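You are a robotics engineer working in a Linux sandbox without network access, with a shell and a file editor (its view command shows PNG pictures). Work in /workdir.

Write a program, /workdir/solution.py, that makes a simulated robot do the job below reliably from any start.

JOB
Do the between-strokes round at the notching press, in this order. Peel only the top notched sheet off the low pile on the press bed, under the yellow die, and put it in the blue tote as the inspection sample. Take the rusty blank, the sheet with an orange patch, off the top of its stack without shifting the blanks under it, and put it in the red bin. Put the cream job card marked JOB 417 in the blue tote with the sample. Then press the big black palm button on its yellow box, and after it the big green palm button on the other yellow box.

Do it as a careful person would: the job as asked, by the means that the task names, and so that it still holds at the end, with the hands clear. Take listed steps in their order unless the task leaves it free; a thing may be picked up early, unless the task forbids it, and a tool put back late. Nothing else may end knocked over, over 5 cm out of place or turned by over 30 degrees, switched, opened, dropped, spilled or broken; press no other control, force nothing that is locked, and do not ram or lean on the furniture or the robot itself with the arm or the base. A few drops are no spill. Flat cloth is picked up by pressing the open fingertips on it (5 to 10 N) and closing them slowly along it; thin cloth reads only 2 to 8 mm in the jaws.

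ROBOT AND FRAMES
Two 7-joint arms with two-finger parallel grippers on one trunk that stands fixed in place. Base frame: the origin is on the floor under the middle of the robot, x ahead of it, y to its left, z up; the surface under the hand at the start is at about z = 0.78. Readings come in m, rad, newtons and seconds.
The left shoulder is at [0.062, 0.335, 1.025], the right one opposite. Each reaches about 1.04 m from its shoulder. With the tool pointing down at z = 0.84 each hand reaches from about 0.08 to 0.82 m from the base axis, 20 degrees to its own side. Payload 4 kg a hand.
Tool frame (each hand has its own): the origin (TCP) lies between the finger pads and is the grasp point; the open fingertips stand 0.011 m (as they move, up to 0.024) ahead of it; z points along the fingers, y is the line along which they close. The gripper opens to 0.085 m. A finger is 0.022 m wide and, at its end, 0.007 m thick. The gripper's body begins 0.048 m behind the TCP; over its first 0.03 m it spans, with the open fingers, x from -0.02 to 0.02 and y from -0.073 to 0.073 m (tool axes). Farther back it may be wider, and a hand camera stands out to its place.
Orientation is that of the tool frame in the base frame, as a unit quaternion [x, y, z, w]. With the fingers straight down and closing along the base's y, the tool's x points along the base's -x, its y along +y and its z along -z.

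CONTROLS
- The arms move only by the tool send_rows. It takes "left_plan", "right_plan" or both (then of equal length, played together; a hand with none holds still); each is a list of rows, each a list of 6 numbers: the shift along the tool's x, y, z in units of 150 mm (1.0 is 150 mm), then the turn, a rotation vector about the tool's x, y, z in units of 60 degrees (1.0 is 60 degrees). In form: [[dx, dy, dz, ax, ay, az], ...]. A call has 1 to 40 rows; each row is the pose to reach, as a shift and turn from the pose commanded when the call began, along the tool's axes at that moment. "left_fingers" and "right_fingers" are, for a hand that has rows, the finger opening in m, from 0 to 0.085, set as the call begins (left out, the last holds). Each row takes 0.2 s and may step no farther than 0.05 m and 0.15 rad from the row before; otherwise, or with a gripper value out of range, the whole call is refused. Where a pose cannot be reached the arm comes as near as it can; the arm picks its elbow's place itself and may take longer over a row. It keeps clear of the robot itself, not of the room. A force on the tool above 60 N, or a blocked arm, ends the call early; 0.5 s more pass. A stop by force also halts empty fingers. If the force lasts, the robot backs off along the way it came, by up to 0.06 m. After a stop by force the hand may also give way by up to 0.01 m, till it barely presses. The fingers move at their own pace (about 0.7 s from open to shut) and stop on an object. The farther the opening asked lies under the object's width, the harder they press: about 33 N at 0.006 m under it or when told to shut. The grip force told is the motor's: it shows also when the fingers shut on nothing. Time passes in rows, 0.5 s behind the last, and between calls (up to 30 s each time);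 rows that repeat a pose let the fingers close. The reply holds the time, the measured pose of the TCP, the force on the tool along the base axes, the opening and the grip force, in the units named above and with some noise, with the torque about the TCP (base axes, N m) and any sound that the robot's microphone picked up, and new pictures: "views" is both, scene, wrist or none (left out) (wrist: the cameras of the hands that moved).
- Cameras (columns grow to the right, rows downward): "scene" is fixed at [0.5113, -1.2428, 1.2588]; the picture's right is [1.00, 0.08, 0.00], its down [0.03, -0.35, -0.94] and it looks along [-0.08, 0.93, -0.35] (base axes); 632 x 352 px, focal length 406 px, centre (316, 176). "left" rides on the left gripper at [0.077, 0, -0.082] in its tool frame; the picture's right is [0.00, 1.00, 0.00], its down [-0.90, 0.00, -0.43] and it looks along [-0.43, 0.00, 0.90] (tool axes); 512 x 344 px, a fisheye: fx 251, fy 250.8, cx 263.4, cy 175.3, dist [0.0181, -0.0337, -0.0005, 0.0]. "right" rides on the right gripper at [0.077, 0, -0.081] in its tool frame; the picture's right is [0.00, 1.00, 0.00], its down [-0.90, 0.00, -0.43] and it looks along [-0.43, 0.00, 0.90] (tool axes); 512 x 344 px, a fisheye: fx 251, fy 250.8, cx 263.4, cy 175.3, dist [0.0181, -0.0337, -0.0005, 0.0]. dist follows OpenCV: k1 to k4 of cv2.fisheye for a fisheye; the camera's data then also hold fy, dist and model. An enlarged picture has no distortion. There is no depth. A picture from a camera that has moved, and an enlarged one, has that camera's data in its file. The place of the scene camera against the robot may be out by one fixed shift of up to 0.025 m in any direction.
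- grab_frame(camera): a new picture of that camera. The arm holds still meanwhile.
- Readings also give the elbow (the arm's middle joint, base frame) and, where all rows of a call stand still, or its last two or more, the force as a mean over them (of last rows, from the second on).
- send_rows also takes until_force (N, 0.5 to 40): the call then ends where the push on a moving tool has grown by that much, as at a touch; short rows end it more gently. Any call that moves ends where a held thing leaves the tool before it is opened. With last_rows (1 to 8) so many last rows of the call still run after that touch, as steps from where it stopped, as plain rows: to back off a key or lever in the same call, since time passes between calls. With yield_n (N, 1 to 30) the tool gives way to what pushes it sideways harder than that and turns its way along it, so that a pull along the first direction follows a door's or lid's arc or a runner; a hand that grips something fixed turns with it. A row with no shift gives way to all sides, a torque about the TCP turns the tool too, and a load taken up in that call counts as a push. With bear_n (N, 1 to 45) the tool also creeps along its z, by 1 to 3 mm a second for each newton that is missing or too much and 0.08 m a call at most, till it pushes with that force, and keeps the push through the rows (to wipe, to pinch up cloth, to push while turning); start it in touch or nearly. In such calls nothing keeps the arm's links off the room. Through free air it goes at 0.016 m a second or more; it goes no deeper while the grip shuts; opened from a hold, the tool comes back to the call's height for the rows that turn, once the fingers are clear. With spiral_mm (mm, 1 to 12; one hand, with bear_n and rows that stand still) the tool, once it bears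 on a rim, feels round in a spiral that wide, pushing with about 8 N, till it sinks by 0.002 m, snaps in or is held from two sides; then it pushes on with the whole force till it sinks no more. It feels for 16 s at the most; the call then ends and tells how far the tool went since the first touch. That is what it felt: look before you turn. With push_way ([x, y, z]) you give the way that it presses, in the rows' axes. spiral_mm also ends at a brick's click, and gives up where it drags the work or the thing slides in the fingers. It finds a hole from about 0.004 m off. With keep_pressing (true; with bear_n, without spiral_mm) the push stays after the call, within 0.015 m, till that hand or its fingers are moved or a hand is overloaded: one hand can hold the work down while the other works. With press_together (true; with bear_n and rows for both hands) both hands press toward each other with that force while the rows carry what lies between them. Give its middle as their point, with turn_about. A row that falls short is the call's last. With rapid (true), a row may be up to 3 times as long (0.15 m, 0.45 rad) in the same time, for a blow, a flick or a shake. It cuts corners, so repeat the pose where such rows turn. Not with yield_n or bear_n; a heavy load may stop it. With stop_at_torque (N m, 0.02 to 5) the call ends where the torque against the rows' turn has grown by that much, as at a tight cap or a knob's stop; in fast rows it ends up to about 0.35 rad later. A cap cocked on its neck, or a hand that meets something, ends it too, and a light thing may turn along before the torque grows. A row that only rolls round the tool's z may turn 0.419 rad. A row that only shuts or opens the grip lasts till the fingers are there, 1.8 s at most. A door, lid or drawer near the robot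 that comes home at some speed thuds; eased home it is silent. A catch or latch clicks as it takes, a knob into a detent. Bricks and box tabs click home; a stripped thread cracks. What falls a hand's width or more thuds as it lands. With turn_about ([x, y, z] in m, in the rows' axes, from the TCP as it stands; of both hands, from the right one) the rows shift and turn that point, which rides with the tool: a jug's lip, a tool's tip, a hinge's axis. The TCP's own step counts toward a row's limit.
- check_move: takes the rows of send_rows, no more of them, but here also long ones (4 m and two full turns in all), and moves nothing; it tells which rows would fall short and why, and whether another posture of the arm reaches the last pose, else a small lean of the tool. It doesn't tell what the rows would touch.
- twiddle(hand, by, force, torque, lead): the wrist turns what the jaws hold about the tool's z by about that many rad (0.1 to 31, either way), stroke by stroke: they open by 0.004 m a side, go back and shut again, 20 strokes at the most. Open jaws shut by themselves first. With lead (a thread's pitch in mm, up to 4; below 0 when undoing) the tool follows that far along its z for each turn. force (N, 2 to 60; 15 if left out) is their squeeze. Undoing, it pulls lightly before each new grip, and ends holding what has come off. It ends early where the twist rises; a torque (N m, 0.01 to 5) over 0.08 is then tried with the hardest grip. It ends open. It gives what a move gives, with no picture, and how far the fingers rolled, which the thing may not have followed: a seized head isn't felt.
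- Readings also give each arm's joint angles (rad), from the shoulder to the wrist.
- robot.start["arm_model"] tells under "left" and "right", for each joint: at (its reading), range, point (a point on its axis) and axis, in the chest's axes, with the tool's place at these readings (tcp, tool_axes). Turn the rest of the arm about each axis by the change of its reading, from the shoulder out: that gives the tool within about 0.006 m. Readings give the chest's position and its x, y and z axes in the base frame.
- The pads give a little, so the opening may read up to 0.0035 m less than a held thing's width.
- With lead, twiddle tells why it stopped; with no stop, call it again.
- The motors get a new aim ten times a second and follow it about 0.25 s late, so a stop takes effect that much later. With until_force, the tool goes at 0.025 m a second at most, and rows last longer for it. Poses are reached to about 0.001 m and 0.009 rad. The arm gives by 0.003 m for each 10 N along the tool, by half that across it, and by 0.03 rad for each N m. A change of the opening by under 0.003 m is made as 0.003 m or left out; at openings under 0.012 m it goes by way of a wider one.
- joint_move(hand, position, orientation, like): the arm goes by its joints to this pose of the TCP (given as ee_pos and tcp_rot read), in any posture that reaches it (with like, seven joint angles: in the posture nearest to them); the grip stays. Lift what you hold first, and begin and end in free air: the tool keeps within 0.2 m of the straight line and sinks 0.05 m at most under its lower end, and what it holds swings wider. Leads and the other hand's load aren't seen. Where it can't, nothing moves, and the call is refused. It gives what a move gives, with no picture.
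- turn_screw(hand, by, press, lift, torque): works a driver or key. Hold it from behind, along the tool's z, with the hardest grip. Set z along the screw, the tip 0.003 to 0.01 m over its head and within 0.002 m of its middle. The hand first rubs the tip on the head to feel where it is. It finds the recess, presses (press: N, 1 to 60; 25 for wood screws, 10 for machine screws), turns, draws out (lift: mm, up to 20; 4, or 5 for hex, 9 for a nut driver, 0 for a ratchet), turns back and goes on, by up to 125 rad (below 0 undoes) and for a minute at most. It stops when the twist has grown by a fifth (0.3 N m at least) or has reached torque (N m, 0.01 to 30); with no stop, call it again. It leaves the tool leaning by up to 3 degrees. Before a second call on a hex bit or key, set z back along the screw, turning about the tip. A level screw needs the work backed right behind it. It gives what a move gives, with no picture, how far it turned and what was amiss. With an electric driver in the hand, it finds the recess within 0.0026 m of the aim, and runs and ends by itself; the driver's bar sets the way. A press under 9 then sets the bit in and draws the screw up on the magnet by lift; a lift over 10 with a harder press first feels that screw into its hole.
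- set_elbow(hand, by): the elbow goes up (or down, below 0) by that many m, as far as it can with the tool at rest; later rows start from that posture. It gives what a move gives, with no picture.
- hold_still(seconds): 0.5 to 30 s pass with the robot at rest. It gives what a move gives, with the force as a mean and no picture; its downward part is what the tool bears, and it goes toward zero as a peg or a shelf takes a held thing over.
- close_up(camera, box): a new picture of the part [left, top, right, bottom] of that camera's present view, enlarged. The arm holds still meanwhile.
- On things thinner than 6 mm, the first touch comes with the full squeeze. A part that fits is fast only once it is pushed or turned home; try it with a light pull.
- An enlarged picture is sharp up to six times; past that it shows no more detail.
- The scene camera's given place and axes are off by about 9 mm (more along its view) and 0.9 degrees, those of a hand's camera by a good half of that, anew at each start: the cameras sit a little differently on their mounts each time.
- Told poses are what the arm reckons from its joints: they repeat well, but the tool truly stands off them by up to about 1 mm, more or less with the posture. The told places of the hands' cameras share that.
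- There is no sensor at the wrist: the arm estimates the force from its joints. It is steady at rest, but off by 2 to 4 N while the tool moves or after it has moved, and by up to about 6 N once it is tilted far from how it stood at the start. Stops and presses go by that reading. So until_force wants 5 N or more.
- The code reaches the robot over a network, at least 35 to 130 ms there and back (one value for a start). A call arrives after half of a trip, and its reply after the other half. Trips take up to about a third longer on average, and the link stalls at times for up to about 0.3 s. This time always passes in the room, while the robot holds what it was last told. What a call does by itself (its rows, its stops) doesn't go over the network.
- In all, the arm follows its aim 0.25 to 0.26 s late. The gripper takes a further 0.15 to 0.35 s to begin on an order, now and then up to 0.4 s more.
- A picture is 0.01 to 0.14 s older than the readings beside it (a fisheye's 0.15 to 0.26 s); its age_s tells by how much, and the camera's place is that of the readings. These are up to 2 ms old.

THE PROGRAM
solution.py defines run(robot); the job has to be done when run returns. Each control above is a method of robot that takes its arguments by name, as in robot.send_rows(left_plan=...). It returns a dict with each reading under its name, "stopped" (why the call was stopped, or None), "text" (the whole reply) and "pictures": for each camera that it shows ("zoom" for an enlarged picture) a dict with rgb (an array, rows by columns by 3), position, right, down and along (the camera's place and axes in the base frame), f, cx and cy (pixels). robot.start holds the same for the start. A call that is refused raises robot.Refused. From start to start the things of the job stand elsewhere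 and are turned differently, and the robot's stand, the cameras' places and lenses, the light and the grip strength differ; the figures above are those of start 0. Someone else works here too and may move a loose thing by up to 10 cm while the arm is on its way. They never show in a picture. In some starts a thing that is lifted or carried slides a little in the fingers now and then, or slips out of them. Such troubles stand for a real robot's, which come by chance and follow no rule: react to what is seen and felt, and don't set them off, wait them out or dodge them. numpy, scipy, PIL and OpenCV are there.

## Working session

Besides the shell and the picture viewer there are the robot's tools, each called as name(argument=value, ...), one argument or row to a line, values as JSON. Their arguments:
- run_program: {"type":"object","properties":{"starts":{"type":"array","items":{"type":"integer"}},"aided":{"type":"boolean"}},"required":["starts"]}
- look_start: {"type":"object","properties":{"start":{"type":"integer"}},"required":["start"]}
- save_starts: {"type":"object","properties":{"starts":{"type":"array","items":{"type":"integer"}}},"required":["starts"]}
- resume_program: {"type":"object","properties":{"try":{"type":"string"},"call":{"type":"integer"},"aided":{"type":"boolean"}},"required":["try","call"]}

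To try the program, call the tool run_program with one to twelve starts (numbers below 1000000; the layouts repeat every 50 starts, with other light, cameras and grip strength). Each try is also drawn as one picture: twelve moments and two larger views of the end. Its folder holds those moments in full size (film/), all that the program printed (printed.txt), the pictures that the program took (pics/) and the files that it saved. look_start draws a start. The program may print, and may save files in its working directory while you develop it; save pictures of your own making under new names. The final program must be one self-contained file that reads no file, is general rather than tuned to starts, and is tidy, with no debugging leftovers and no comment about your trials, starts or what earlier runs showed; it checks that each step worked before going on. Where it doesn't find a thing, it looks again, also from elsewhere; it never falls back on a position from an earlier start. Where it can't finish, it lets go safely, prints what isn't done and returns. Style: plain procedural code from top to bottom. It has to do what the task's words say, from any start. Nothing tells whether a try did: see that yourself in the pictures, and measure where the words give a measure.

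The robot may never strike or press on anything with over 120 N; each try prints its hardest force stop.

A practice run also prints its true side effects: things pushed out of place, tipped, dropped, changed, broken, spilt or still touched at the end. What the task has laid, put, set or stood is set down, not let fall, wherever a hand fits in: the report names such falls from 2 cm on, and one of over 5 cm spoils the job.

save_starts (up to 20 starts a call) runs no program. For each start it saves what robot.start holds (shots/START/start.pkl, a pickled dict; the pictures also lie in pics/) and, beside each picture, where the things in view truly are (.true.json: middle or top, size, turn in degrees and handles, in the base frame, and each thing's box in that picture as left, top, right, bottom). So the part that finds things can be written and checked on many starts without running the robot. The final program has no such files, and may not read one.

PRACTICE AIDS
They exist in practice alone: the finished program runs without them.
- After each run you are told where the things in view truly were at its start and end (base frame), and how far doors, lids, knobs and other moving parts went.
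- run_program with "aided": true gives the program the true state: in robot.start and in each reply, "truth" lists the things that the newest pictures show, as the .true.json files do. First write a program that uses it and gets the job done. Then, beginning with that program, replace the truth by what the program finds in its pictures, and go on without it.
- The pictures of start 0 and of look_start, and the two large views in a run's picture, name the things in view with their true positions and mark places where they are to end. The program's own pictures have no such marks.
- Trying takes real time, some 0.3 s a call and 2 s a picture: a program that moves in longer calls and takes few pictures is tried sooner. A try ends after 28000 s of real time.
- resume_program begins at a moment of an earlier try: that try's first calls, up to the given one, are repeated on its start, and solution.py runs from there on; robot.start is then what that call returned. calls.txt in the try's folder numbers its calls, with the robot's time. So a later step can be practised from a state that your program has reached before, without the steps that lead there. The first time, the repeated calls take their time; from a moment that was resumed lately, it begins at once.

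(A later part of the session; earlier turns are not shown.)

```bash
cd /workdir && cp -r src backup/src_061 && cat dev/mk.sh && dev/mk.sh dev && wc -l src/*.py solution.py && cat src/p1.py
```

```text
#!/bin/bash
cd /workdir/src
case $1 in
 dev) cat p1.py p2a.py p2b.py p3.py shim.py $2 > ../solution.py;;
 final) cat p1.py p2a.py p2b.py p3.py | grep -v '^ *note(' > ../solution.py;;
esac
   393 src/p1.py
    24 src/p2_truth.py
   138 src/p2a.py
   315 src/p2b.py
   488 src/p3.py
    41 src/shim.py
    25 src/t1.py
     8 src/t10.py
    10 src/t2.py
    21 src/t3.py
    27 src/t4.py
    38 src/t4x.py
    16 src/t5.py
    18 src/t6.py
    22 src/t7.py
    21 src/t8.py
    23 src/t9.py
  1375 solution.py
  3003 total
"""The between-strokes round at the notching press.

Each flat thing is slid part way off its support, pinched by its faces, tilted up
about its far edge and set down in its box. Then the two palm buttons are pressed.
Lengths are in metres and angles in degrees; a pose is (position, rotation matrix).
"""
import itertools

import cv2
import numpy as np
from scipy.optimize import least_squares, minimize
from scipy.spatial.transform import Rotation

UP = np.array([0.0, 0.0, 1.0])
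SIDE = {"left": 1, "right": -1}
NEAR, FAR, BOTH = (1, 0), (0, 1), (1, 1)
DIRECTIONS = np.array([np.cos(np.arange(72) * np.pi / 36), np.sin(np.arange(72) * np.pi / 36)])
BENCH = 0.78
TRAVEL_HEIGHT = 1.13
BUTTON_TOP = 0.857
BENCH_EDGE = 0.081  # the far one, along x from the black palm button
JAW_PLAY = 0.008

# The flat things. top: the height where it lies. edges: the headings to come from.
# standoff, lean, spread: the hand's distance from the edge, pitch and opening as it looks and slides.
# spot, press, slide, lag: where and how hard the fingertips bear, how far they draw it, and how far it lags.
# leeway: how far it may then lie to one side.
# depth, pitches, preload: reach of the pads over the edge, their slopes, their first push.
# thickest: the most that one alone reads in the jaws. least: the poorest fit that counts as found.
STEEL = dict(size=(0.185, 0.12), edges=(0,), standoff=0.076, lean=55, spread=0.085, spot=-0.003, press=7,
             lag=0.003, leeway=0.008, depth=0.033, pitches=(37, 40, 43, 46), preload=0.009, thickest=0.0012)
SHEET = dict(STEEL, name="notched sheet", top=0.787, slide=0.045, hands=("right", "left"), least=0.3)
BLANK = dict(STEEL, name="rusty blank", top=0.8805, slide=0.040, hands=("left",), least=0.55)
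CARD = dict(name="job card", size=(0.127, 0.076), top=0.812, edges=(0, 90, 180, 270), hands=("right", "left"),
            standoff=0.047, lean=70, spread=0.03, spot=0.008, press=5, slide=0.017, lag=0, leeway=0.008,
            depth=0.021, pitches=(46, 50), preload=0.002, thickest=0.005,
            colour="white", bottom=0.81, foot=(0.127, 0.076), rounding=0.002, least=0.75)

# The boxes: outer size at the top and at the foot, corner radius, and inner mouth and floor.
TOTE = dict(name="blue tote", colour="blue", top=0.90, bottom=BENCH, size=(0.299, 0.199), foot=(0.275, 0.175),
            rounding=0.018, least=0.45, mouth=(0.272, 0.173), floor=(0.27, 0.166))
BIN = dict(name="red bin", colour="red", top=0.905, bottom=BENCH, size=(0.235, 0.15), foot=(0.225, 0.14),
           rounding=0.004, least=0.5, mouth=(0.22, 0.141), floor=(0.22, 0.136))
BUTTON_BOX = dict(name="button box", colour="yellow", top=0.835, bottom=BENCH, size=(0.075, 0.075),
                  foot=(0.075, 0.075), rounding=0.006, least=0.5)
CORK = dict(name="cork block", colour="tan", top=0.81, bottom=BENCH, size=(0.11, 0.062), foot=(0.11, 0.062),
            rounding=0.002, least=0.55)

# Fixed furniture to keep off, as x and y spans from the black palm button and a z span.
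FURNITURE = [
    ((-0.05, 0.05), (0.14, 0.50), (BENCH, 0.84)),    # control box
    ((-0.032, -0.008), (0.163, 0.187), (0.84, 0.857)),  # reset button
    ((-0.023, 0.013), (0.252, 0.288), (0.84, 0.871)),  # mode selector
    ((-0.03, 0.0), (0.32, 0.40), (0.84, 0.857)),     # stop and start buttons
    ((-0.025, 0.025), (0.425, 0.475), (0.84, 0.885)),  # emergency stop
    ((-0.15, -0.06), (-0.91, -0.81), (BENCH, 0.88)),  # mains isolator
    ((0.331, 0.8), (-0.45, 0.05), (0.877, 1.7)),     # die and ram
    ((0.22, 0.8), (-0.7, -0.35), (1.2, 2.0)),        # flywheel
    ((-0.05, 0.09), (0.8, 0.96), (BENCH, 1.05)),     # bottle
]
# The robot's own arm columns and mast, in the base frame.
COLUMNS = [((0.0, 0.12), (0.27, 0.39), (0.7, 1.1)), ((0.0, 0.12), (-0.39, -0.27), (0.7, 1.1)),
           ((-0.10, -0.02), (-0.04, 0.04), (0.7, 1.6))]

# Where a hand looks over the bench from: x, y to its own side, z, heading and pitch.
OUTLOOKS = [(0.47, 0.22, 1.17, 0, 62), (0.44, 0.52, 1.17, 0, 72), (0.32, 0.05, 1.17, 0, 80),
            (0.32, 0.32, 1.17, 0, 80), (0.32, 0.60, 1.17, 0, 80), (0.42, 0.30, 1.14, 90, 80),
            (0.42, 0.42, 1.14, -80, 80), (0.34, 0.40, 1.20, 0, 60)]

state = {}   # the robot, its last reply and the hand cameras' mounts
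places = {}  # name -> (position, heading of the long side) as last seen


# ---------------------------------------------------------------- geometry

def heading(angle):
    return np.array([np.cos(np.radians(angle)), np.sin(np.radians(angle)), 0.0 * angle])


def turned(axis, angle):
    return Rotation.from_rotvec(np.multiply(axis, np.radians(angle))).as_matrix()


def tilted(angle, tilt):
    """Axes (ahead, left, normal) of a plane that slopes down towards a heading."""
    return turned(UP, angle) @ turned([0, 1, 0], tilt)


def camera_up(angle, pitch):
    """Tool rotation that points along a heading, pitched down, with the camera on top."""
    return tilted(angle, pitch) @ np.array([[0, 0, 1], [0, -1, 0], [1, 0, 0]])


def tip_ahead(opening):
    """How far the fingertips stand ahead of the TCP at this opening."""
    return np.sqrt(0.0575 ** 2 - (opening / 2 - 0.0056) ** 2) - 0.033


def raised(pose, height):
    return pose[0] + height * UP, pose[1]


def between(start, stops, step, turn):
    """Poses from start through the stops, at most step (m) and turn (rad) apart."""
    poses = []
    for (p, a), (q, b) in zip([start] + stops, stops):
        twist = Rotation.from_matrix(a.T @ b).as_rotvec()
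        count = int(np.ceil(max(np.linalg.norm(q - p) / step, np.linalg.norm(twist) / turn, 1)))
        for share in np.arange(1, count + 1) / count:
            poses.append((p + (q - p) * share, a @ Rotation.from_rotvec(twist * share).as_matrix()))
    return poses


# ---------------------------------------------------------------- clearance

def hand_balls(opening):
    """Spheres (x, y, z, radius) in the tool frame that cover the hand and wrist."""
    tip, bend = tip_ahead(opening), 0.8 * (1 - opening / 0.085)
    link = np.array([opening / 2 + 0.0245, tip - 0.051])
    knuckle = np.array([0.0306 + 0.0315 * np.cos(bend) + 0.0038 * np.sin(bend),
                        -0.0835 + 0.0315 * np.sin(bend) - 0.0038 * np.cos(bend)])
    balls = [(0, 0, z, 0.04) for z in (-0.09, -0.115, -0.14)]
    balls += [(0, 0, z, 0.047) for z in (-0.18, -0.22, -0.26, -0.31)]
    balls += [(0.082, 0, -0.088, 0.024), (-0.048, 0, -0.09, 0.026),
              (0.06, 0.027, -0.152, 0.024), (0.06, -0.027, -0.152, 0.024)]
    for sx, sy in itertools.product((-1, 1), repeat=2):
        balls += [(sx * 0.007, sy * (opening / 2 + 0.004), tip - back, 0.004) for back in (0.004, 0.018, 0.033)]
        balls += [(sx * 0.011, sy * y, z, 0.009) for y, z in (link, (link + knuckle) / 2, knuckle)]
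    return np.array(balls)


def obstacles(target):
    """Blocks (origin, heading, spans) for the furniture, buttons and box walls found so far."""
    blocks = [(np.zeros(3), 0, spans) for spans in COLUMNS]
    if "black" in places:
        bench = [((-0.32, BENCH_EDGE), (-1.2, 1.0), (0.70, BENCH))] * (target != "bench")
        blocks += [(places["black"][0] * [1, 1, 0], 0, spans) for spans in FURNITURE + bench]
    for colour in {"black", "green"} & set(places) - {target}:
        blocks.append((places[colour][0] * [1, 1, 0], 0, ((-0.04, 0.04), (-0.04, 0.04), (BENCH, BUTTON_TOP))))
        blocks.append((places[colour][0] * [1, 1, 0], 0, ((-0.02, 0.02), (-0.055, 0.055), (BENCH, BENCH + 0.015))))
    if CORK["name"] in places:
        at, angle = places[CORK["name"]]
        blocks.append((at * [1, 1, 0], angle, [(-side / 2, side / 2) for side in CORK["size"]] + [(BENCH, at[2])]))
    for box in (TOTE, BIN):
        if box["name"] in places:
            at, angle = places[box["name"]]
            (a, b), (c, d) = np.divide(box["mouth"], 2), np.divide(box["size"], 2)
            walls = [((a, c), (-d, d)), ((-c, -a), (-d, d)), ((-c, c), (b, d)), ((-c, c), (-d, -b))]
            blocks += [(at * [1, 1, 0], angle, wall + ((BENCH, box["top"]),)) for wall in walls]
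    return blocks


def swept_gap(balls, poses, target=None):
    """Smallest gap between spheres that ride through these poses and any obstacle but the target."""
    points = np.array([p + balls[:, :3] @ rotation.T for p, rotation in poses])
    gap = 1.0
    for origin, angle, spans in obstacles(target):
        low, high = np.transpose(spans)
        local = (points - origin) @ turned(UP, angle)
        outside = np.maximum(low - local, local - high)
        distance = np.linalg.norm(np.maximum(outside, 0), axis=2) + np.minimum(outside.max(axis=2), 0)
        gap = min(gap, (distance - balls[:, 3]).min())
    return gap


def clearance(poses, opening, loaded=False, target=None):
    """Smallest gap between the hand at these poses, loaded or not, and any obstacle but its target."""
    return swept_gap(np.vstack([hand_balls(opening)] + [(0, 0, 0.04, 0.13)] * loaded), poses, target)


def crowding(gap):
    """Cost of passing an obstacle this closely."""
    return np.inf if gap < 0.003 else 100 * max(0.012 - gap, 0)


# ---------------------------------------------------------------- arm model

def forward(hand, joints):
    """Tool positions and rotations, joint points and joint axes for a batch of postures."""
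    model = state["robot"].start["arm_model"][hand]
    rotation = np.tile(np.eye(3), (len(joints), 1, 1))
    shift = np.tile(state["robot"].start["chest position"], (len(joints), 1))
    points, axes = [], []
    for i, (axis, point) in enumerate(zip(np.array(model["axis"]), np.array(model["point"]))):
        points.append(rotation @ point + shift)
        axes.append(rotation @ axis)
        step = Rotation.from_rotvec(np.outer(joints[:, i] - model["at"][i], axis)).as_matrix()
        shift = shift + np.einsum("nij,nj->ni", rotation, point - step @ point)
        rotation = rotation @ step
    return (rotation @ model["tcp"] + shift, rotation @ np.transpose(model["tool_axes"]),
            np.stack(points, 1), np.stack(axes, 1))


def joint_limits(hand):
    return np.transpose(state["robot"].start["arm_model"][hand]["range"])


def inverse(hand, joints, pose, rounds):
    """Damped least squares from a batch of postures to a pose; also tells which arrived."""
    for _ in range(rounds):
        tcp, rotation, points, axes = forward(hand, joints)
        twist = Rotation.from_matrix(pose[1] @ rotation.transpose(0, 2, 1)).as_rotvec()
        error = np.hstack([pose[0] - tcp, 0.3 * twist])
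        rates = np.concatenate([np.cross(axes, tcp[:, None] - points), 0.3 * axes], axis=2)
        step = rates @ np.linalg.solve(rates.transpose(0, 2, 1) @ rates + 1e-3 * np.eye(6), error[..., None])
        step = step[..., 0] / np.maximum(1, 2 * np.abs(step).max(axis=1))
        joints = np.clip(joints + step, *joint_limits(hand))
    return joints, np.linalg.norm(error, axis=1) < 0.002


def strain(hand, joints):
    """Cost of postures near joint limits, twisted, with a straight wrist or a low or inward elbow."""
    low, high = joint_limits(hand)
    room = np.minimum(joints - low, high - joints) * [1, 1, 1, 2, 1, 1, 1]
    elbow = forward(hand, joints)[2][:, 3]
    return (10 * (np.maximum(0.5 - room, 0) ** 2).sum(axis=1) + 2 * np.maximum(0.4 - np.abs(joints[:, 5]), 0)
            + 10 * np.maximum(1.27 - elbow[:, 2], 0) + 5 * np.maximum(0.2 - SIDE[hand] * elbow[:, 1], 0)
            + 10 * np.maximum(-0.05 - elbow[:, 0], 0) + 0.8 * joints[:, 2] ** 2)


def postures(hand, poses):
    """(cost, joints) at the first pose from which the other poses can be followed, cheapest first."""
    now = np.array(state["reply"][hand + "_joint angles"])
    seeds = np.random.default_rng(0).uniform([-1.5, 0, -1, 0.6, -1, 0.5, -3], [1.5, 1, 1, 2, 1, 1.8, 3], (50, 7))
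    first, arrived = inverse(hand, np.vstack([now, seeds]), poses[0], 25)
    first = joints = first[arrived]
    if not len(first):
        return []
    cost = strain(hand, first) + 1.5 * (first[:, 5] < 0)
    for stop in between(poses[0], poses[1:], 0.08, 0.35):
        joints, arrived = inverse(hand, joints, stop, 4)
        cost = np.where(arrived, np.maximum(cost, strain(hand, joints)), np.inf)
    cost += 0.1 * np.linalg.norm(first - now, axis=1)
    return [(cost[i], first[i]) for i in np.argsort(cost) if np.isfinite(cost[i])]


# ---------------------------------------------------------------- motion

def call(control, **arguments):
    """Use a control; readings that its reply lacks are kept from the one before."""
    state["reply"] = {**state["reply"], **getattr(state["robot"], control)(**arguments)}
    return state["reply"]


def tool(hand):
    reply = state["reply"]
    return np.array(reply[hand + "_ee_pos"]), Rotation.from_quat(reply[hand + "_tcp_rot"]).as_matrix()


def opening(hand):
    return state["reply"][hand + "_width"]


def holding(hand):
    return 0.0003 < opening(hand) < 0.005


def as_rows(start, poses):
    origin, axes = start
    return [np.r_[axes.T @ (p - origin) / 0.15,
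                  Rotation.from_matrix(axes.T @ rotation).as_rotvec(degrees=True) / 60].tolist()
            for p, rotation in poses]


def send(hand, stops, step=0.035, settle=1, fingers=None, start=None, **options):
    """Send rows through the stops; start is the commanded pose if the arm is held off it.

    Returns why the robot stopped early, or None.
    """
    start = start or tool(hand)
    poses = between(start, stops, step, 0.11) + [stops[-1]] * settle
    if fingers is not None:
        options[hand + "_fingers"] = float(fingers)
    while poses:
        batch, poses = poses[:26], poses[26:]
        stopped = call("send_rows", **{hand + "_plan": as_rows(start, batch)}, **options)["stopped"]
        if stopped:
            return stopped
        start = batch[-1]
    return None


def move(hand, stops, **options):
    """Move through free air and make sure of arriving."""
    empty = not holding(hand)
    stopped = send(hand, stops, **options)
    if empty and "left the tool" in (stopped or ""):  # what had slipped still leant on the fingers
        stopped = send(hand, stops, **options)
    if not stopped and np.linalg.norm(tool(hand)[0] - stops[-1][0]) > 0.0015:
        stopped = send(hand, stops[-1:])
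    if stopped or np.linalg.norm(tool(hand)[0] - stops[-1][0]) > 0.006:
        raise RuntimeError(f"the {hand} hand did not arrive ({stopped or 'out of reach'})")


def lower(hand, pose, above, below):
    """Go down slowly until a touch near the pose, or to so far below it; tells the height over the pose."""
    for _ in range(3):
        send(hand, [raised(pose, -below)], step=0.002, settle=0, until_force=5)
        height = tool(hand)[0][2] - pose[0][2]
        if height < above:
            return height
    raise RuntimeError(f"the {hand} hand met something on its way down")


def touch(hand, pose, above, below):
    """Go down to a touch that must come near the pose; tells the height over the pose."""
    height = lower(hand, pose, above, below + 0.008)
    if height < -below:
        raise RuntimeError(f"the {hand} hand felt no touch where it should")
    return height


def pose_of(hand, joints):
    tcp, rotation, _, _ = forward(hand, joints[None])
    return tcp[0], rotation[0]


def joints_to(hand, joints, halvings=3):
    """Go to a posture; a move that the robot refuses is made in halves."""
    at, rotation = pose_of(hand, joints)
    try:
        stopped = call("joint_move", hand=hand, position=at.tolist(), like=joints.tolist(),
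                       orientation=Rotation.from_matrix(rotation).as_quat().tolist())["stopped"]
    except state["robot"].Refused as refusal:
        if not halvings:
            raise RuntimeError(f"the {hand} arm's move was refused ({refusal})") from None
        joints_to(hand, (joints + state["reply"][hand + "_joint angles"]) / 2, halvings - 1)
        joints_to(hand, joints, halvings - 1)
    else:
        if stopped:
            raise RuntimeError(f"the {hand} arm was stopped on its way ({stopped})")


def can_swing(hand, start, end):
    """Whether the hand stays high and clear on the straight way between two postures."""
    tcp, rotation, _, _ = forward(hand, np.linspace(start, end, 20)[1:])
    return (tcp[:, 2].min() > 1.05 and rotation[:, 2, 2].max() < 0.2
            and clearance(list(zip(tcp, rotation)), 0.085, holding(hand)) > 0.02)


def route(hand, poses):
    """Postures, if any, that lead to the first pose and suit the others; the fewest if the hand is loaded.

    Where the straight way is blocked, the wrist is turned over at the resting place.
    """
    now = np.array(state["reply"][hand + "_joint angles"])
    rest = postures(hand, [rest_pose(hand)])[0][1]
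    ways = [(cost + count * (1.5 if holding(hand) else 0.2), [now, *stops, goal])
            for (cost, goal), count in itertools.product(postures(hand, poses), range(4))
            for stops in itertools.combinations([np.r_[rest[:4], now[4:]], rest, np.r_[rest[:4], goal[4:]]], count)]
    for _, way in sorted(ways, key=lambda way: way[0]):
        if all(can_swing(hand, start, end) for start, end in zip(way, way[1:])):
            return way[1:]
    return []


def travel(hand, poses):
    """Rise, and go by the joints to the first pose, in a posture that suits the others as well."""
    rise(hand)
    way = route(hand, poses)
    if not way:
        raise RuntimeError(f"the {hand} arm found no way to its work")
    for joints in way:
        joints_to(hand, joints)


def rest_pose(hand):
    return np.array([0.25, 0.66 * SIDE[hand], 1.18]), camera_up(60 * SIDE[hand], 80)


def overhead(hand, pose):
    """The pose at travelling height, over the bench and leaning as the arm finds easy."""
    at = np.array([min(pose[0][0], 0.45 if holding(hand) else 0.55), pose[0][1], TRAVEL_HEIGHT])
    easy = 0.8 * (at - [0.06, 0.33 * SIDE[hand], TRAVEL_HEIGHT]) - UP
    return at, Rotation.align_vectors([easy], [pose[1][:, 2]])[0].as_matrix() @ pose[1]


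def rise(hand, back=0):
    """Take the hand up to travelling height: first clear of its work, then over the bench."""
    now = tool(hand)
    if now[0][2] < TRAVEL_HEIGHT - 0.02:
        clear = now[0] + back + 0.05 * UP, now[1]
        high = raised(clear, np.clip(TRAVEL_HEIGHT - clear[0][2], 0, 0.11))
        move(hand, [raised(now, 0.02), clear, high, overhead(hand, high)])


def use_only(hand):
    """Put the other arm to rest."""
    other = "left" if hand == "right" else "right"
    if np.linalg.norm(tool(other)[0] - rest_pose(other)[0]) > 0.03:
        travel(other, [rest_pose(other)])
```

```bash
cd /workdir && cat src/p2a.py src/p2b.py
```

```text
# ---------------------------------------------------------------- cameras

def project(view, points):
    """Pixels of base-frame points in a hand camera's fisheye picture."""
    x, y, z = np.moveaxis((points - view["at"]) @ view["axes"], -1, 0)
    radius = np.hypot(x, y) + 1e-9
    angle = np.minimum(np.arctan2(radius, z), 1.4)
    scale = angle * np.polyval([*view["dist"][::-1], 1], angle ** 2) / radius
    return np.stack([view["cx"] + view["f"] * x * scale, view["cy"] + view["fy"] * y * scale], -1) - 0.5


def on_level(view, pixels, height):
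    """Points where the rays through these pixels meet a level plane."""
    offset = (pixels + 0.5 - [view["cx"], view["cy"]]) / [view["f"], view["fy"]]
    angle = bent = np.linalg.norm(offset, axis=-1, keepdims=True) + 1e-9
    for _ in range(8):
        angle = bent / np.polyval([*view["dist"][::-1], 1], angle ** 2)
    rays = np.concatenate([offset / bent * np.sin(angle), np.cos(angle)], -1) @ view["axes"].T
    return view["at"] + rays * (height - view["at"][2]) / np.minimum(rays[..., 2:], -0.05)


def sample(view, image, points):
    """Values of an image at a two-dimensional array of base-frame points."""
    return cv2.remap(image, project(view, points).astype(np.float32), None, cv2.INTER_LINEAR)


def remounted(view, mount):
    """The view with its camera shifted and turned on its mount."""
    at, axes = view["told"]
    return dict(view, at=at + axes @ mount[:3], axes=axes @ Rotation.from_rotvec(mount[3:]).as_matrix())


def white_balanced(rgb):
    """The picture without its colour cast, judged by its grayish pixels."""
    grayish = rgb[(np.ptp(rgb, axis=2) < 0.3 * rgb.max(axis=2)) & (rgb.min(axis=2) > 30) & (rgb.max(axis=2) < 245)]
    cast = np.median(grayish / grayish.mean(axis=1, keepdims=True), axis=0) if len(grayish) else 1
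    return np.minimum(rgb / cast, 255)


def as_view(hand, picture):
    """A picture with its camera's place, and a mask of what the lens and the fingers leave clear."""
    told = np.array(picture["position"]), np.column_stack([picture[axis] for axis in ("right", "down", "along")])
    view = remounted(dict(picture, told=told), state["mounts"][hand])
    view["raw"] = np.asarray(picture["rgb"], np.float32)
    view["rgb"] = white_balanced(view["raw"])
    clear = np.zeros(view["rgb"].shape[:2], np.uint8)
    cv2.circle(clear, (round(view["cx"]), round(view["cy"])), round(0.98 * view["f"]), 1, -1)
    at, rotation = tool(hand)
    for *ball, radius in hand_balls(opening(hand))[11:]:
        centre = at + rotation @ ball
        size = view["f"] * (radius + 0.005) / np.linalg.norm(centre - view["at"])
        cv2.circle(clear, project(view, centre).round().astype(int), round(size), 0, -1)
    view["clear"] = cv2.erode(clear, np.ones((5, 5)), borderValue=0).astype(np.float32)
    return view


def look(hand):
    call("hold_still", seconds=0.5)
    return as_view(hand, call("grab_frame", camera=hand)["pictures"][hand])


def level_grid(centre, angle, size, step):
    """Points of a level rectangle; rows run along the heading, columns to its left."""
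    along, across = [np.arange(-side / 2, side / 2, step) for side in size]
    return centre + along[:, None, None] * heading(angle) + across[None, :, None] * heading(angle + 90)


def summit(before, peak, after):
    """Where a parabola through three neighbouring values peaks, in steps from the middle one."""
    return np.clip(0.5 * (before - after) / min(before - 2 * peak + after, -1e-9), -1, 1)


# ---------------------------------------------------------------- calibrating the hand cameras

def bench_grid(hand):
    return level_grid(np.array([0.42, 0.35 * SIDE[hand], BENCH]), 0, (0.6, 1.1), 0.0015)


def bench_pattern(view, grid):
    """The mottling of the bare bench at these points, and where it can be seen."""
    rgb = sample(view, view["rgb"], grid)
    gray = np.log(rgb.mean(axis=2) + 8)
    bare = (rgb.max(axis=2) < 170) & (np.ptp(rgb, axis=2) < 0.25 * rgb.max(axis=2) + 10)
    bare &= (sample(view, view["clear"], grid) > 0.99) & (np.linalg.norm(grid - view["at"], axis=2) < 0.62)
    bare = cv2.erode(bare.astype(np.float32), np.ones((9, 9)))
    smooth = cv2.GaussianBlur(gray * bare, (0, 0), 6) / (cv2.GaussianBlur(bare, (0, 0), 6) + 1e-6)
    return np.clip(cv2.GaussianBlur(gray, (0, 0), 1) - smooth, -0.1, 0.1) * bare, bare


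def bare_spot(hand, views):
    """The middle of the widest stretch of bare bench on this hand's side."""
    grid = bench_grid(hand)
    bare = cv2.GaussianBlur(np.max([bench_pattern(view, grid)[1] for view in views], axis=0)
                            * (np.abs(grid[..., 0] - 0.43) < 0.16), (0, 0), 50)
    handy = (np.abs(grid[..., 0] - 0.43) < 0.03) & (np.abs(grid[..., 1] * SIDE[hand] - 0.42) < 0.28)
    return grid.reshape(-1, 3)[np.argmax(bare * handy)]


def bench_matches(views, grid):
    """For each pair of views, the pairs of pixels at which both show the same spot of the bench."""
    half, reach = 16, 12
    edge, matches = half + reach, []
    patterns = [(view, *bench_pattern(view, grid)) for view in views]
    for (one, first, first_bare), (other, second, second_bare) in itertools.combinations(patterns, 2):
        shared = cv2.blur(first_bare * second_bare, (2 * half, 2 * half)) > 0.75
        spots = []
        for i, j in np.argwhere(shared[edge:-edge:16, edge:-edge:16]) * 16 + edge:
            score = cv2.matchTemplate(second[i - edge:i + edge + 1, j - edge:j + edge + 1],
                                      first[i - half:i + half + 1, j - half:j + half + 1], cv2.TM_CCOEFF_NORMED)
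            a, b = np.unravel_index(score.argmax(), score.shape)
            if score[a, b] > 0.55 and 0 < min(a, b) and max(a, b) < 2 * reach:
                shift = [a - reach + summit(*score[a - 1:a + 2, b]), b - reach + summit(*score[a, b - 1:b + 2]), 0]
                spots.append([grid[i, j], grid[i, j] + 0.0015 * np.array(shift)])
        spots = np.reshape(spots, (-1, 2, 3))
        matches.append((one, project(one, spots[:, 0]), other, project(other, spots[:, 1])))
    return matches


def calibrate(hand, views):
    """Find the camera's true seat on its mount: the one with which its views of the bench agree."""
    mount = state["mounts"][hand]
    for tolerances in ((0.004, 0.001), (0.0007,)):
        matches = bench_matches([remounted(view, mount) for view in views], bench_grid(hand))

        def gaps(trial):
            apart = [on_level(remounted(one, trial), first, BENCH) - on_level(remounted(other, trial), second, BENCH)
                     for one, first, other, second in matches]
            return np.r_[np.concatenate(apart)[:, :2].ravel(), trial * [0.1, 0.1, 0.1, 0.05, 0.05, 0.05]]

        for tolerance in tolerances:
            fit = least_squares(gaps, mount, loss="cauchy", f_scale=tolerance, x_scale=0.005, ftol=1e-5)
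            mount = fit.x
    state["mounts"][hand] = mount
    agreeing = np.sum(np.hypot(*fit.fun[:-6].reshape(-1, 2).T) < 0.001)
    note("MOUNT", hand, 1000 * mount[:3], np.degrees(mount[3:]), agreeing, len(fit.fun) // 2)
    return agreeing


# ---------------------------------------------------------------- recognising things

def coloured(rgb, colour):
    red, green, blue = np.moveaxis(rgb, -1, 0)
    if colour == "blue":
        return blue > np.maximum(1.17 * red, 1.1 * green) + 6
    if colour == "red":
        return (red > 1.45 * green + 8) & (green < 1.35 * blue + 8)
    if colour == "yellow":
        return (np.minimum(red, green) > 1.17 * blue + 8) & (red > 0.9 * green) & (red < 1.35 * green + 5)
    if colour == "tan":
        return (red > 1.13 * blue + 8) & (green > 0.65 * red)
    if colour == "green":
        return green > np.maximum(1.1 * red, blue) + 5
    if colour == "orange":
        return (red > np.maximum(green, blue) + 14) & (blue > 0.5 * red) & (red > 110)
    neutral = np.ptp(rgb, axis=-1) < 0.22 * rgb.max(axis=-1) + 8
    if colour == "black":
        return neutral & (green < red + 10) & (green < 200)
    return neutral & (green > {"white": 150, "pale": 90}[colour])


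def patches(view, colour):
    """Outlines, in pixels, of the picture's patches of one colour."""
    mask = (coloured(cv2.GaussianBlur(view["rgb"], (0, 0), 0.7), colour) * view["clear"]).astype(np.uint8)
    return [line[:, 0] for line in cv2.findContours(mask, cv2.RETR_EXTERNAL, cv2.CHAIN_APPROX_NONE)[0]
            if cv2.contourArea(line) > 40]


def extents(view, block, pose):
    """How far the block's colour reaches, at least and at most, in each direction on the level of its top."""
    corners = np.array([[1, 1], [1, -1], [-1, -1], [-1, 1]]) / 2
    axes = turned(UP, pose[2])[:2, :2].T
    top, foot = [pose[:2] + corners * np.subtract(block[part], 2 * block["rounding"]) @ axes for part in ("size", "foot")]
    eye = view["at"]
    foot = eye[:2] + (foot - eye[:2]) * (eye[2] - block["top"]) / (eye[2] - block["bottom"])
    whole = np.vstack([top, foot])
    return [(points @ DIRECTIONS).max(axis=0) + block["rounding"]
            for points in (whole if block is BUTTON_BOX else top, whole)]


def fit_block(view, block, pose, points, true_edge, own):
    """(quality, centre of the top, heading) of the block whose silhouette fits the outline points.

    Silhouettes are compared by how far they reach in each direction. Directions in which the
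    outline is cut off by the fingers or the picture's border do not count, shaded sides only half.
    """
    for margin in (0.02, 0.008, 0):
        if not own.any():
            return 0, None, None
        reach = points[own] @ DIRECTIONS
        seen, counts = reach.max(axis=0), true_edge[own][reach.argmax(axis=0)]
        fit = least_squares(lambda trial: (np.clip(seen, *extents(view, block, trial)) - seen) * counts, pose,
                            loss="cauchy", f_scale=0.003, x_scale=[0.01, 0.01, 5], max_nfev=20)
        pose = fit.x
        top, whole = extents(view, block, pose)
        own = (points @ DIRECTIONS - whole).max(axis=1) < margin
    merit = np.where(whole - top < 0.005, 2, 1.5) * np.exp(-(fit.fun / 0.005) ** 2) - 1
    return np.mean(counts * merit), np.r_[pose[:2], block["top"]], pose[2]


def blocks_in(view, block):
    """The best fit of the block to each patch of its colour that is about its size and on the bench."""
    lines = patches(view, block["colour"])
    pixels = np.concatenate(lines + [np.zeros((0, 2), int)])
    patch = np.repeat(np.arange(len(lines)), [len(line) for line in lines])
    points = on_level(view, pixels, block["top"])[:, :2]
    true_edge = cv2.erode(view["clear"], np.ones((5, 5)))[pixels[:, 1], pixels[:, 0]] > 0
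    farthest = places["black"][0][0] + 0.03 if "black" in places else 0.75
    fits = []
    for i in range(len(lines)):
        centre, sides, angle = cv2.minAreaRect(points[patch == i].astype(np.float32))
        share = np.prod(sides) / np.prod(block["size"])
        if 0.15 < centre[0] < farthest and abs(centre[1]) < 1 and (0.05 if block is CORK else 0.3) < share < 3:
            fits.append(max((fit_block(view, block, np.array([*centre, angle + turn]), points, true_edge, patch == i)
                             for turn in (0, 45, 90, 135)), key=lambda fit: fit[0]))
    return [fit for fit in fits if fit[0] > 0]


def edge_contrasts(view, centre, angle, size, reach):
    """Contrast along the near, far, right and left edge of a bright rectangle, for each shift in mm."""
    grid = level_grid(centre, angle, np.add(size, 2 * reach), 0.001)
    gray = cv2.GaussianBlur(sample(view, view["rgb"].mean(axis=2), grid), (0, 0), 1)
    along, across = np.gradient(gray) * (sample(view, view["clear"], grid) > 0.99)
    (n, m), span = np.round(np.multiply(size, 1000)).astype(int), round(2000 * reach) - 1
    edges = [(along, (m - 16, 1), 0, m // 2), (-along, (m - 16, 1), n, m // 2),
             (across, (1, n - 16), n // 2, 0), (-across, (1, n - 16), n // 2, m)]
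    return np.array([cv2.blur(np.sign(slope) * np.sqrt(np.abs(slope)), window)[i:i + span, j:j + span]
                     for slope, window, i, j in edges])


def fit_edges(view, centre, angle, size, weights, reach, turns):
    """(contrast of each edge, centre, heading) of the bright rectangle that fits best near a place."""
    best = (-np.inf,)
    for turn in turns:
        contrasts = edge_contrasts(view, centre, angle + turn, size, reach)
        score = np.tensordot(weights, contrasts, 1)
        i, j = np.add(np.unravel_index(score[1:-1, 1:-1].argmax(), score[1:-1, 1:-1].shape), 1)
        if score[i, j] > best[0]:
            shift = 0.001 * np.array([i + summit(*score[i - 1:i + 2, j]), j + summit(*score[i, j - 1:j + 2])]) - reach
            best = score[i, j], contrasts[:, i, j], centre + turned(UP, angle + turn)[:, :2] @ shift, angle + turn
    return best[1:]


def dome_colour(view, at):
    """The colour of the palm button on the yellow box at this place, if it is green or black."""
    rgb = sample(view, view["rgb"], level_grid(at * [1, 1, 0] + 0.853 * UP, 0, (0.02, 0.02), 0.002))
    return next((colour for colour in ("green", "black") if coloured(rgb, colour).mean() > 0.7), None)


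def blanks_in(view):
    """(quality, centre, heading) of each steel sheet at the stack's height that has an orange patch."""
    fits = []
    for line in patches(view, "orange"):
        patch = on_level(view, line, BLANK["top"])
        ring = patch.mean(axis=0) + 0.045 * heading(np.arange(0, 360, 10)).T
        if (0.02 < np.ptp(patch, axis=0).max() < 0.08 and np.linalg.norm(ring[0] - view["at"]) < 0.7
                and coloured(sample(view, view["rgb"], ring[None]), "pale").mean() > 0.85):
            contrasts, at, angle = fit_edges(view, patch.mean(axis=0), 0, BLANK["size"][::-1], (1, 1, 1, 1),
                                             0.03, range(-90, 90, 3))
            fits.append((contrasts.mean() / 6, at, angle + 90))
    return fits


def piles_in(view):
    """(quality, centre, heading) of the top sheet on the press bed, which lies beyond the two buttons."""
    if not {"black", "green"} <= set(places):
        return []
    bed = (places["black"][0] + places["green"][0]) / 2 * [1, 1, 0] + [0.28, 0, SHEET["top"]]
    if np.linalg.norm(bed - view["at"]) > 0.8:
        return []
    # The lower sheets fan out towards the robot, so the top one lies at the far end of the pile's outline.
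    size = np.add(SHEET["size"][::-1], (0.014, 0.005))
    contrasts, at, angle = fit_edges(view, bed, 0, size, (1, 1, 1, 1), 0.05, range(-30, 31, 2))
    return [(contrasts.mean() / 4, at + 0.007 * heading(angle), angle + 90)]


def strays_in(view, flat):
    """(quality, centre, heading) of the flat if it lies on the stretch of bench below the camera."""
    middle = np.array([places["black"][0][0] - 0.12, view["at"][1], flat["top"]])
    contrasts, at, angle = fit_edges(view, middle, 0, flat["size"], (1, 1, 1, 1), 0.21, range(-90, 90, 3))
    note("STRAY", contrasts)
    return [(np.sort(contrasts)[:3].mean() / 4, at, angle)]


def fits_in(view, thing):
    if thing is SHEET:
        return piles_in(view)
    if thing is BLANK:
        return blanks_in(view)
    return strays_in(view, thing) if "fallen" in thing else blocks_in(view, thing)


def remember(name, at, angle):
    """Note a thing's place, with its heading on the same half turn as before."""
    before = places.get(name, (at, angle))[1]
    places[name] = at, before + (angle - before + 90) % 180 - 90


def locate(views, things):
    """Note the places of those of the things that the views show well; returns their names."""
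    found = set()
    for thing in things:
        best = {}
        for view in views:
            for quality, at, angle in fits_in(view, thing):
                name = dome_colour(view, at) if thing is BUTTON_BOX else thing["name"]
                if name and quality > best.get(name, (thing["least"],))[0]:
                    best[name] = quality, at, angle
        for name, (quality, at, angle) in best.items():
            note("QUALITY", name, quality)
            remember(name, at, angle)
        found |= set(best)
    return found


def masked(view, at, angle, size):
    """The view without what a level rectangle covers."""
    outline = project(view, level_grid(at, angle, size, 0.002)).reshape(-1, 2).astype(np.int32)
    return dict(view, clear=cv2.fillConvexPoly(view["clear"].copy(), cv2.convexHull(outline), 0))


def find_flat(view, flat, angle, ends, reach=0.035, turn=12):
    """Measure the flat closely about where it is expected, by its sides and its near or far end or both."""
    at, angle, length, width = facing(flat, angle)
    contrasts, at, found = fit_edges(view, at, angle, (length, width), (*ends, 0.5, 0.5), reach,
                                     range(-turn, turn + 1))
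    note("EDGES", contrasts)
    if np.max(ends * contrasts[:2]) < 2.2 or contrasts[2:].max() < 1:
        return False
    remember(flat["name"], at, places[flat["name"]][1] + found - angle)
    return True


def find_at_home(view, flat, angle):
    """Measure the flat where it lies squarely on its support; of a sheet only the far end is surely its own."""
    found = locate([view], [TOTE, BIN] + [SHEET] * (flat is SHEET))
    return find_flat(view, flat, angle, NEAR if flat is CARD else FAR, 0.015 if flat["name"] in found else 0.035)


def find_by_rust(view, home, angle):
    """Measure the blank around its rust patch, first by what juts out beyond the outline of its stack."""
    name, grid = BLANK["name"], level_grid(home - 0.02 * heading(angle), angle, (0.15, 0.17), 0.002)
    raw = cv2.GaussianBlur(sample(view, view["raw"], grid), (0, 0), 1)
    tint = raw[..., 0] - raw[..., 2]
    patch = grid[(raw[..., 0] > 110) & (tint > np.median(tint) + 16)]
    if len(patch) < 20:
        return False
    rust, beyond = np.median(patch, axis=0), masked(view, home, angle, np.add(BLANK["size"][::-1], 0.012))
    for part, ends, turn in ((beyond, BOTH, 90), (view, NEAR, 12), (view, FAR, 12)):
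        remember(name, rust, angle + 90)
        if find_flat(part, BLANK, angle, ends, 0.016, turn):
            along, across, _ = np.abs((rust - places[name][0]) @ turned(UP, places[name][1]))
            if along < 0.018 and across < 0.009:
                return True
    return False


def find_astray(view, flat, grip):
    """Measure the flat where it lies out of place on its support."""
    name, home, angle = flat["name"], grip["home"], grip["angle"]
    if flat is BLANK:
        return find_by_rust(view, home, angle)
    if flat is SHEET:
        # An edge no farther out than those of the pile belongs to another sheet.
        remember(name, home - 0.03 * heading(angle), places[name][1])
        return find_flat(view, flat, angle, NEAR) and np.linalg.norm(places[name][0] - home) > 0.02
    contrasts, *place = fit_edges(view, home, 0, flat["size"], (1, 1, 1, 1), 0.07, range(-90, 90, 3))
    remember(name, *place)
    return np.sort(contrasts)[1] > 2.5 and find_flat(view, flat, angle, BOTH, 0.015)


def follow_cork(view, grip):
    """Take the card's home from its light block, which may have shifted, if enough of that shows beside the card."""
    at, angle = places[CARD["name"]]
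    for quality, centre, side in blocks_in(masked(view, at, angle, np.add(CARD["size"], 0.006)), CORK):
        if quality > 0.3 and np.linalg.norm(centre - at) < 0.06:
            note("CORK", quality, centre - grip["home"], (side - grip["angle"] + 45) % 90 - 45)
            grip["home"] = np.r_[centre[:2], CARD["top"]]
            grip["angle"] += (side - grip["angle"] + 45) % 90 - 45


def lies_in(view, flat, box):
    """Whether the view shows the flat in the box.

    It is told from glare by its sharp outline, and the card from the sheet by its tint and print.
    """
    at, angle = places[box["name"]]
    grid = level_grid(at * [1, 1, 0] + (BENCH + 0.005) * UP, angle, box["floor"], 0.002)
    rgb, near = cv2.GaussianBlur(sample(view, view["rgb"], grid), (0, 0), 1.5), np.ones((5, 5))
    clear = sample(view, view["clear"], grid) > 0.99
    pale = (coloured(rgb, "pale") & clear).astype(np.uint8)
    outline = (pale > cv2.erode(pale, None)) & (cv2.erode(clear.astype(np.uint8), near) > 0)
    if not outline.any() or np.median(cv2.morphologyEx(rgb.min(axis=2), cv2.MORPH_GRADIENT, near)[outline]) < 32:
        return False
    pale = cv2.erode(pale, near) > 0
    if flat is CARD and pale.any():
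        raw = sample(view, view["raw"], grid)
        tint = cv2.GaussianBlur(raw[..., 0] - raw[..., 2], (0, 0), 1.5)
        ink = cv2.morphologyEx(raw.mean(axis=2), cv2.MORPH_BLACKHAT, np.ones((7, 7))) * pale
        pale &= (tint > np.percentile(tint[pale], 30) + 9) | (cv2.dilate(ink, near) > 30)
    note("IN BOX", pale.sum() * 0.002 ** 2 / np.prod(flat["size"]))
    return pale.sum() * 0.002 ** 2 > 0.18 * np.prod(flat["size"])


# ---------------------------------------------------------------- looking around

def look_from(hand, outlook):
    """The view from there, or from where the hand is if it finds no way there."""
    x, y, z, angle, pitch = outlook
    rise(hand)
    for joints in route(hand, [(np.array([x, y * SIDE[hand], z]), camera_up(angle * SIDE[hand], pitch))]):
        joints_to(hand, joints)
    return look(hand)


def search(name, thing, hands):
    """Look from one place after another, first near where it last was, until a view shows the thing; returns that."""
    tries = list(itertools.product(hands, OUTLOOKS))
    if name in places:
        x, y, _ = places[name][0]
        nearby = [(hand, (np.clip(x - 0.05, 0.28, 0.55), y * SIDE[hand], 1.17, 0, 80)) for hand in hands]
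        tries = [(hand, outlook) for hand, outlook in nearby if outlook[1] > -0.2][:1] + tries
    for hand, outlook in tries:
        use_only(hand)
        view = look_from(hand, outlook)
        if name in locate([view], [thing]):
            return view
    raise RuntimeError(f"the {name} {'palm button ' * (thing is BUTTON_BOX)}was not found")


def survey():
    """Calibrate both hand cameras over a bare spot of the bench, and find everything."""
    views = {hand: [as_view(hand, state["robot"].start["pictures"][hand])] for hand in SIDE}
    for hand in SIDE:
        send(hand, [tool(hand)], fingers=0.016)
        views[hand] += [look_from(hand, outlook) for outlook in OUTLOOKS[:2]]
        spot = bare_spot(hand, views[hand])
        places[hand + " spot"] = spot, 90
        poses = [(spot + height * UP, camera_up(angle, 90))
                 for height, angle in ((0.35, 80), (0.17, 80), (0.17, 0), (0.17, -80), (0.35, -80))]
        travel(hand, poses)
        for pose in poses:
            move(hand, [pose])
            views[hand].append(look(hand))
        travel(hand, [rest_pose(hand)])
        if calibrate(hand, views[hand]) < 40:
            print(f"The {hand} camera could be calibrated only roughly.")
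    views = [remounted(view, state["mounts"][hand]) for hand in SIDE for view in views[hand]]
    for name, thing in (("black", BUTTON_BOX), ("green", BUTTON_BOX),
                        *((thing["name"], thing) for thing in (TOTE, BIN, CARD, BLANK, SHEET))):
        if name not in places and name not in locate(views, [thing]):
            search(name, thing, SIDE)
```

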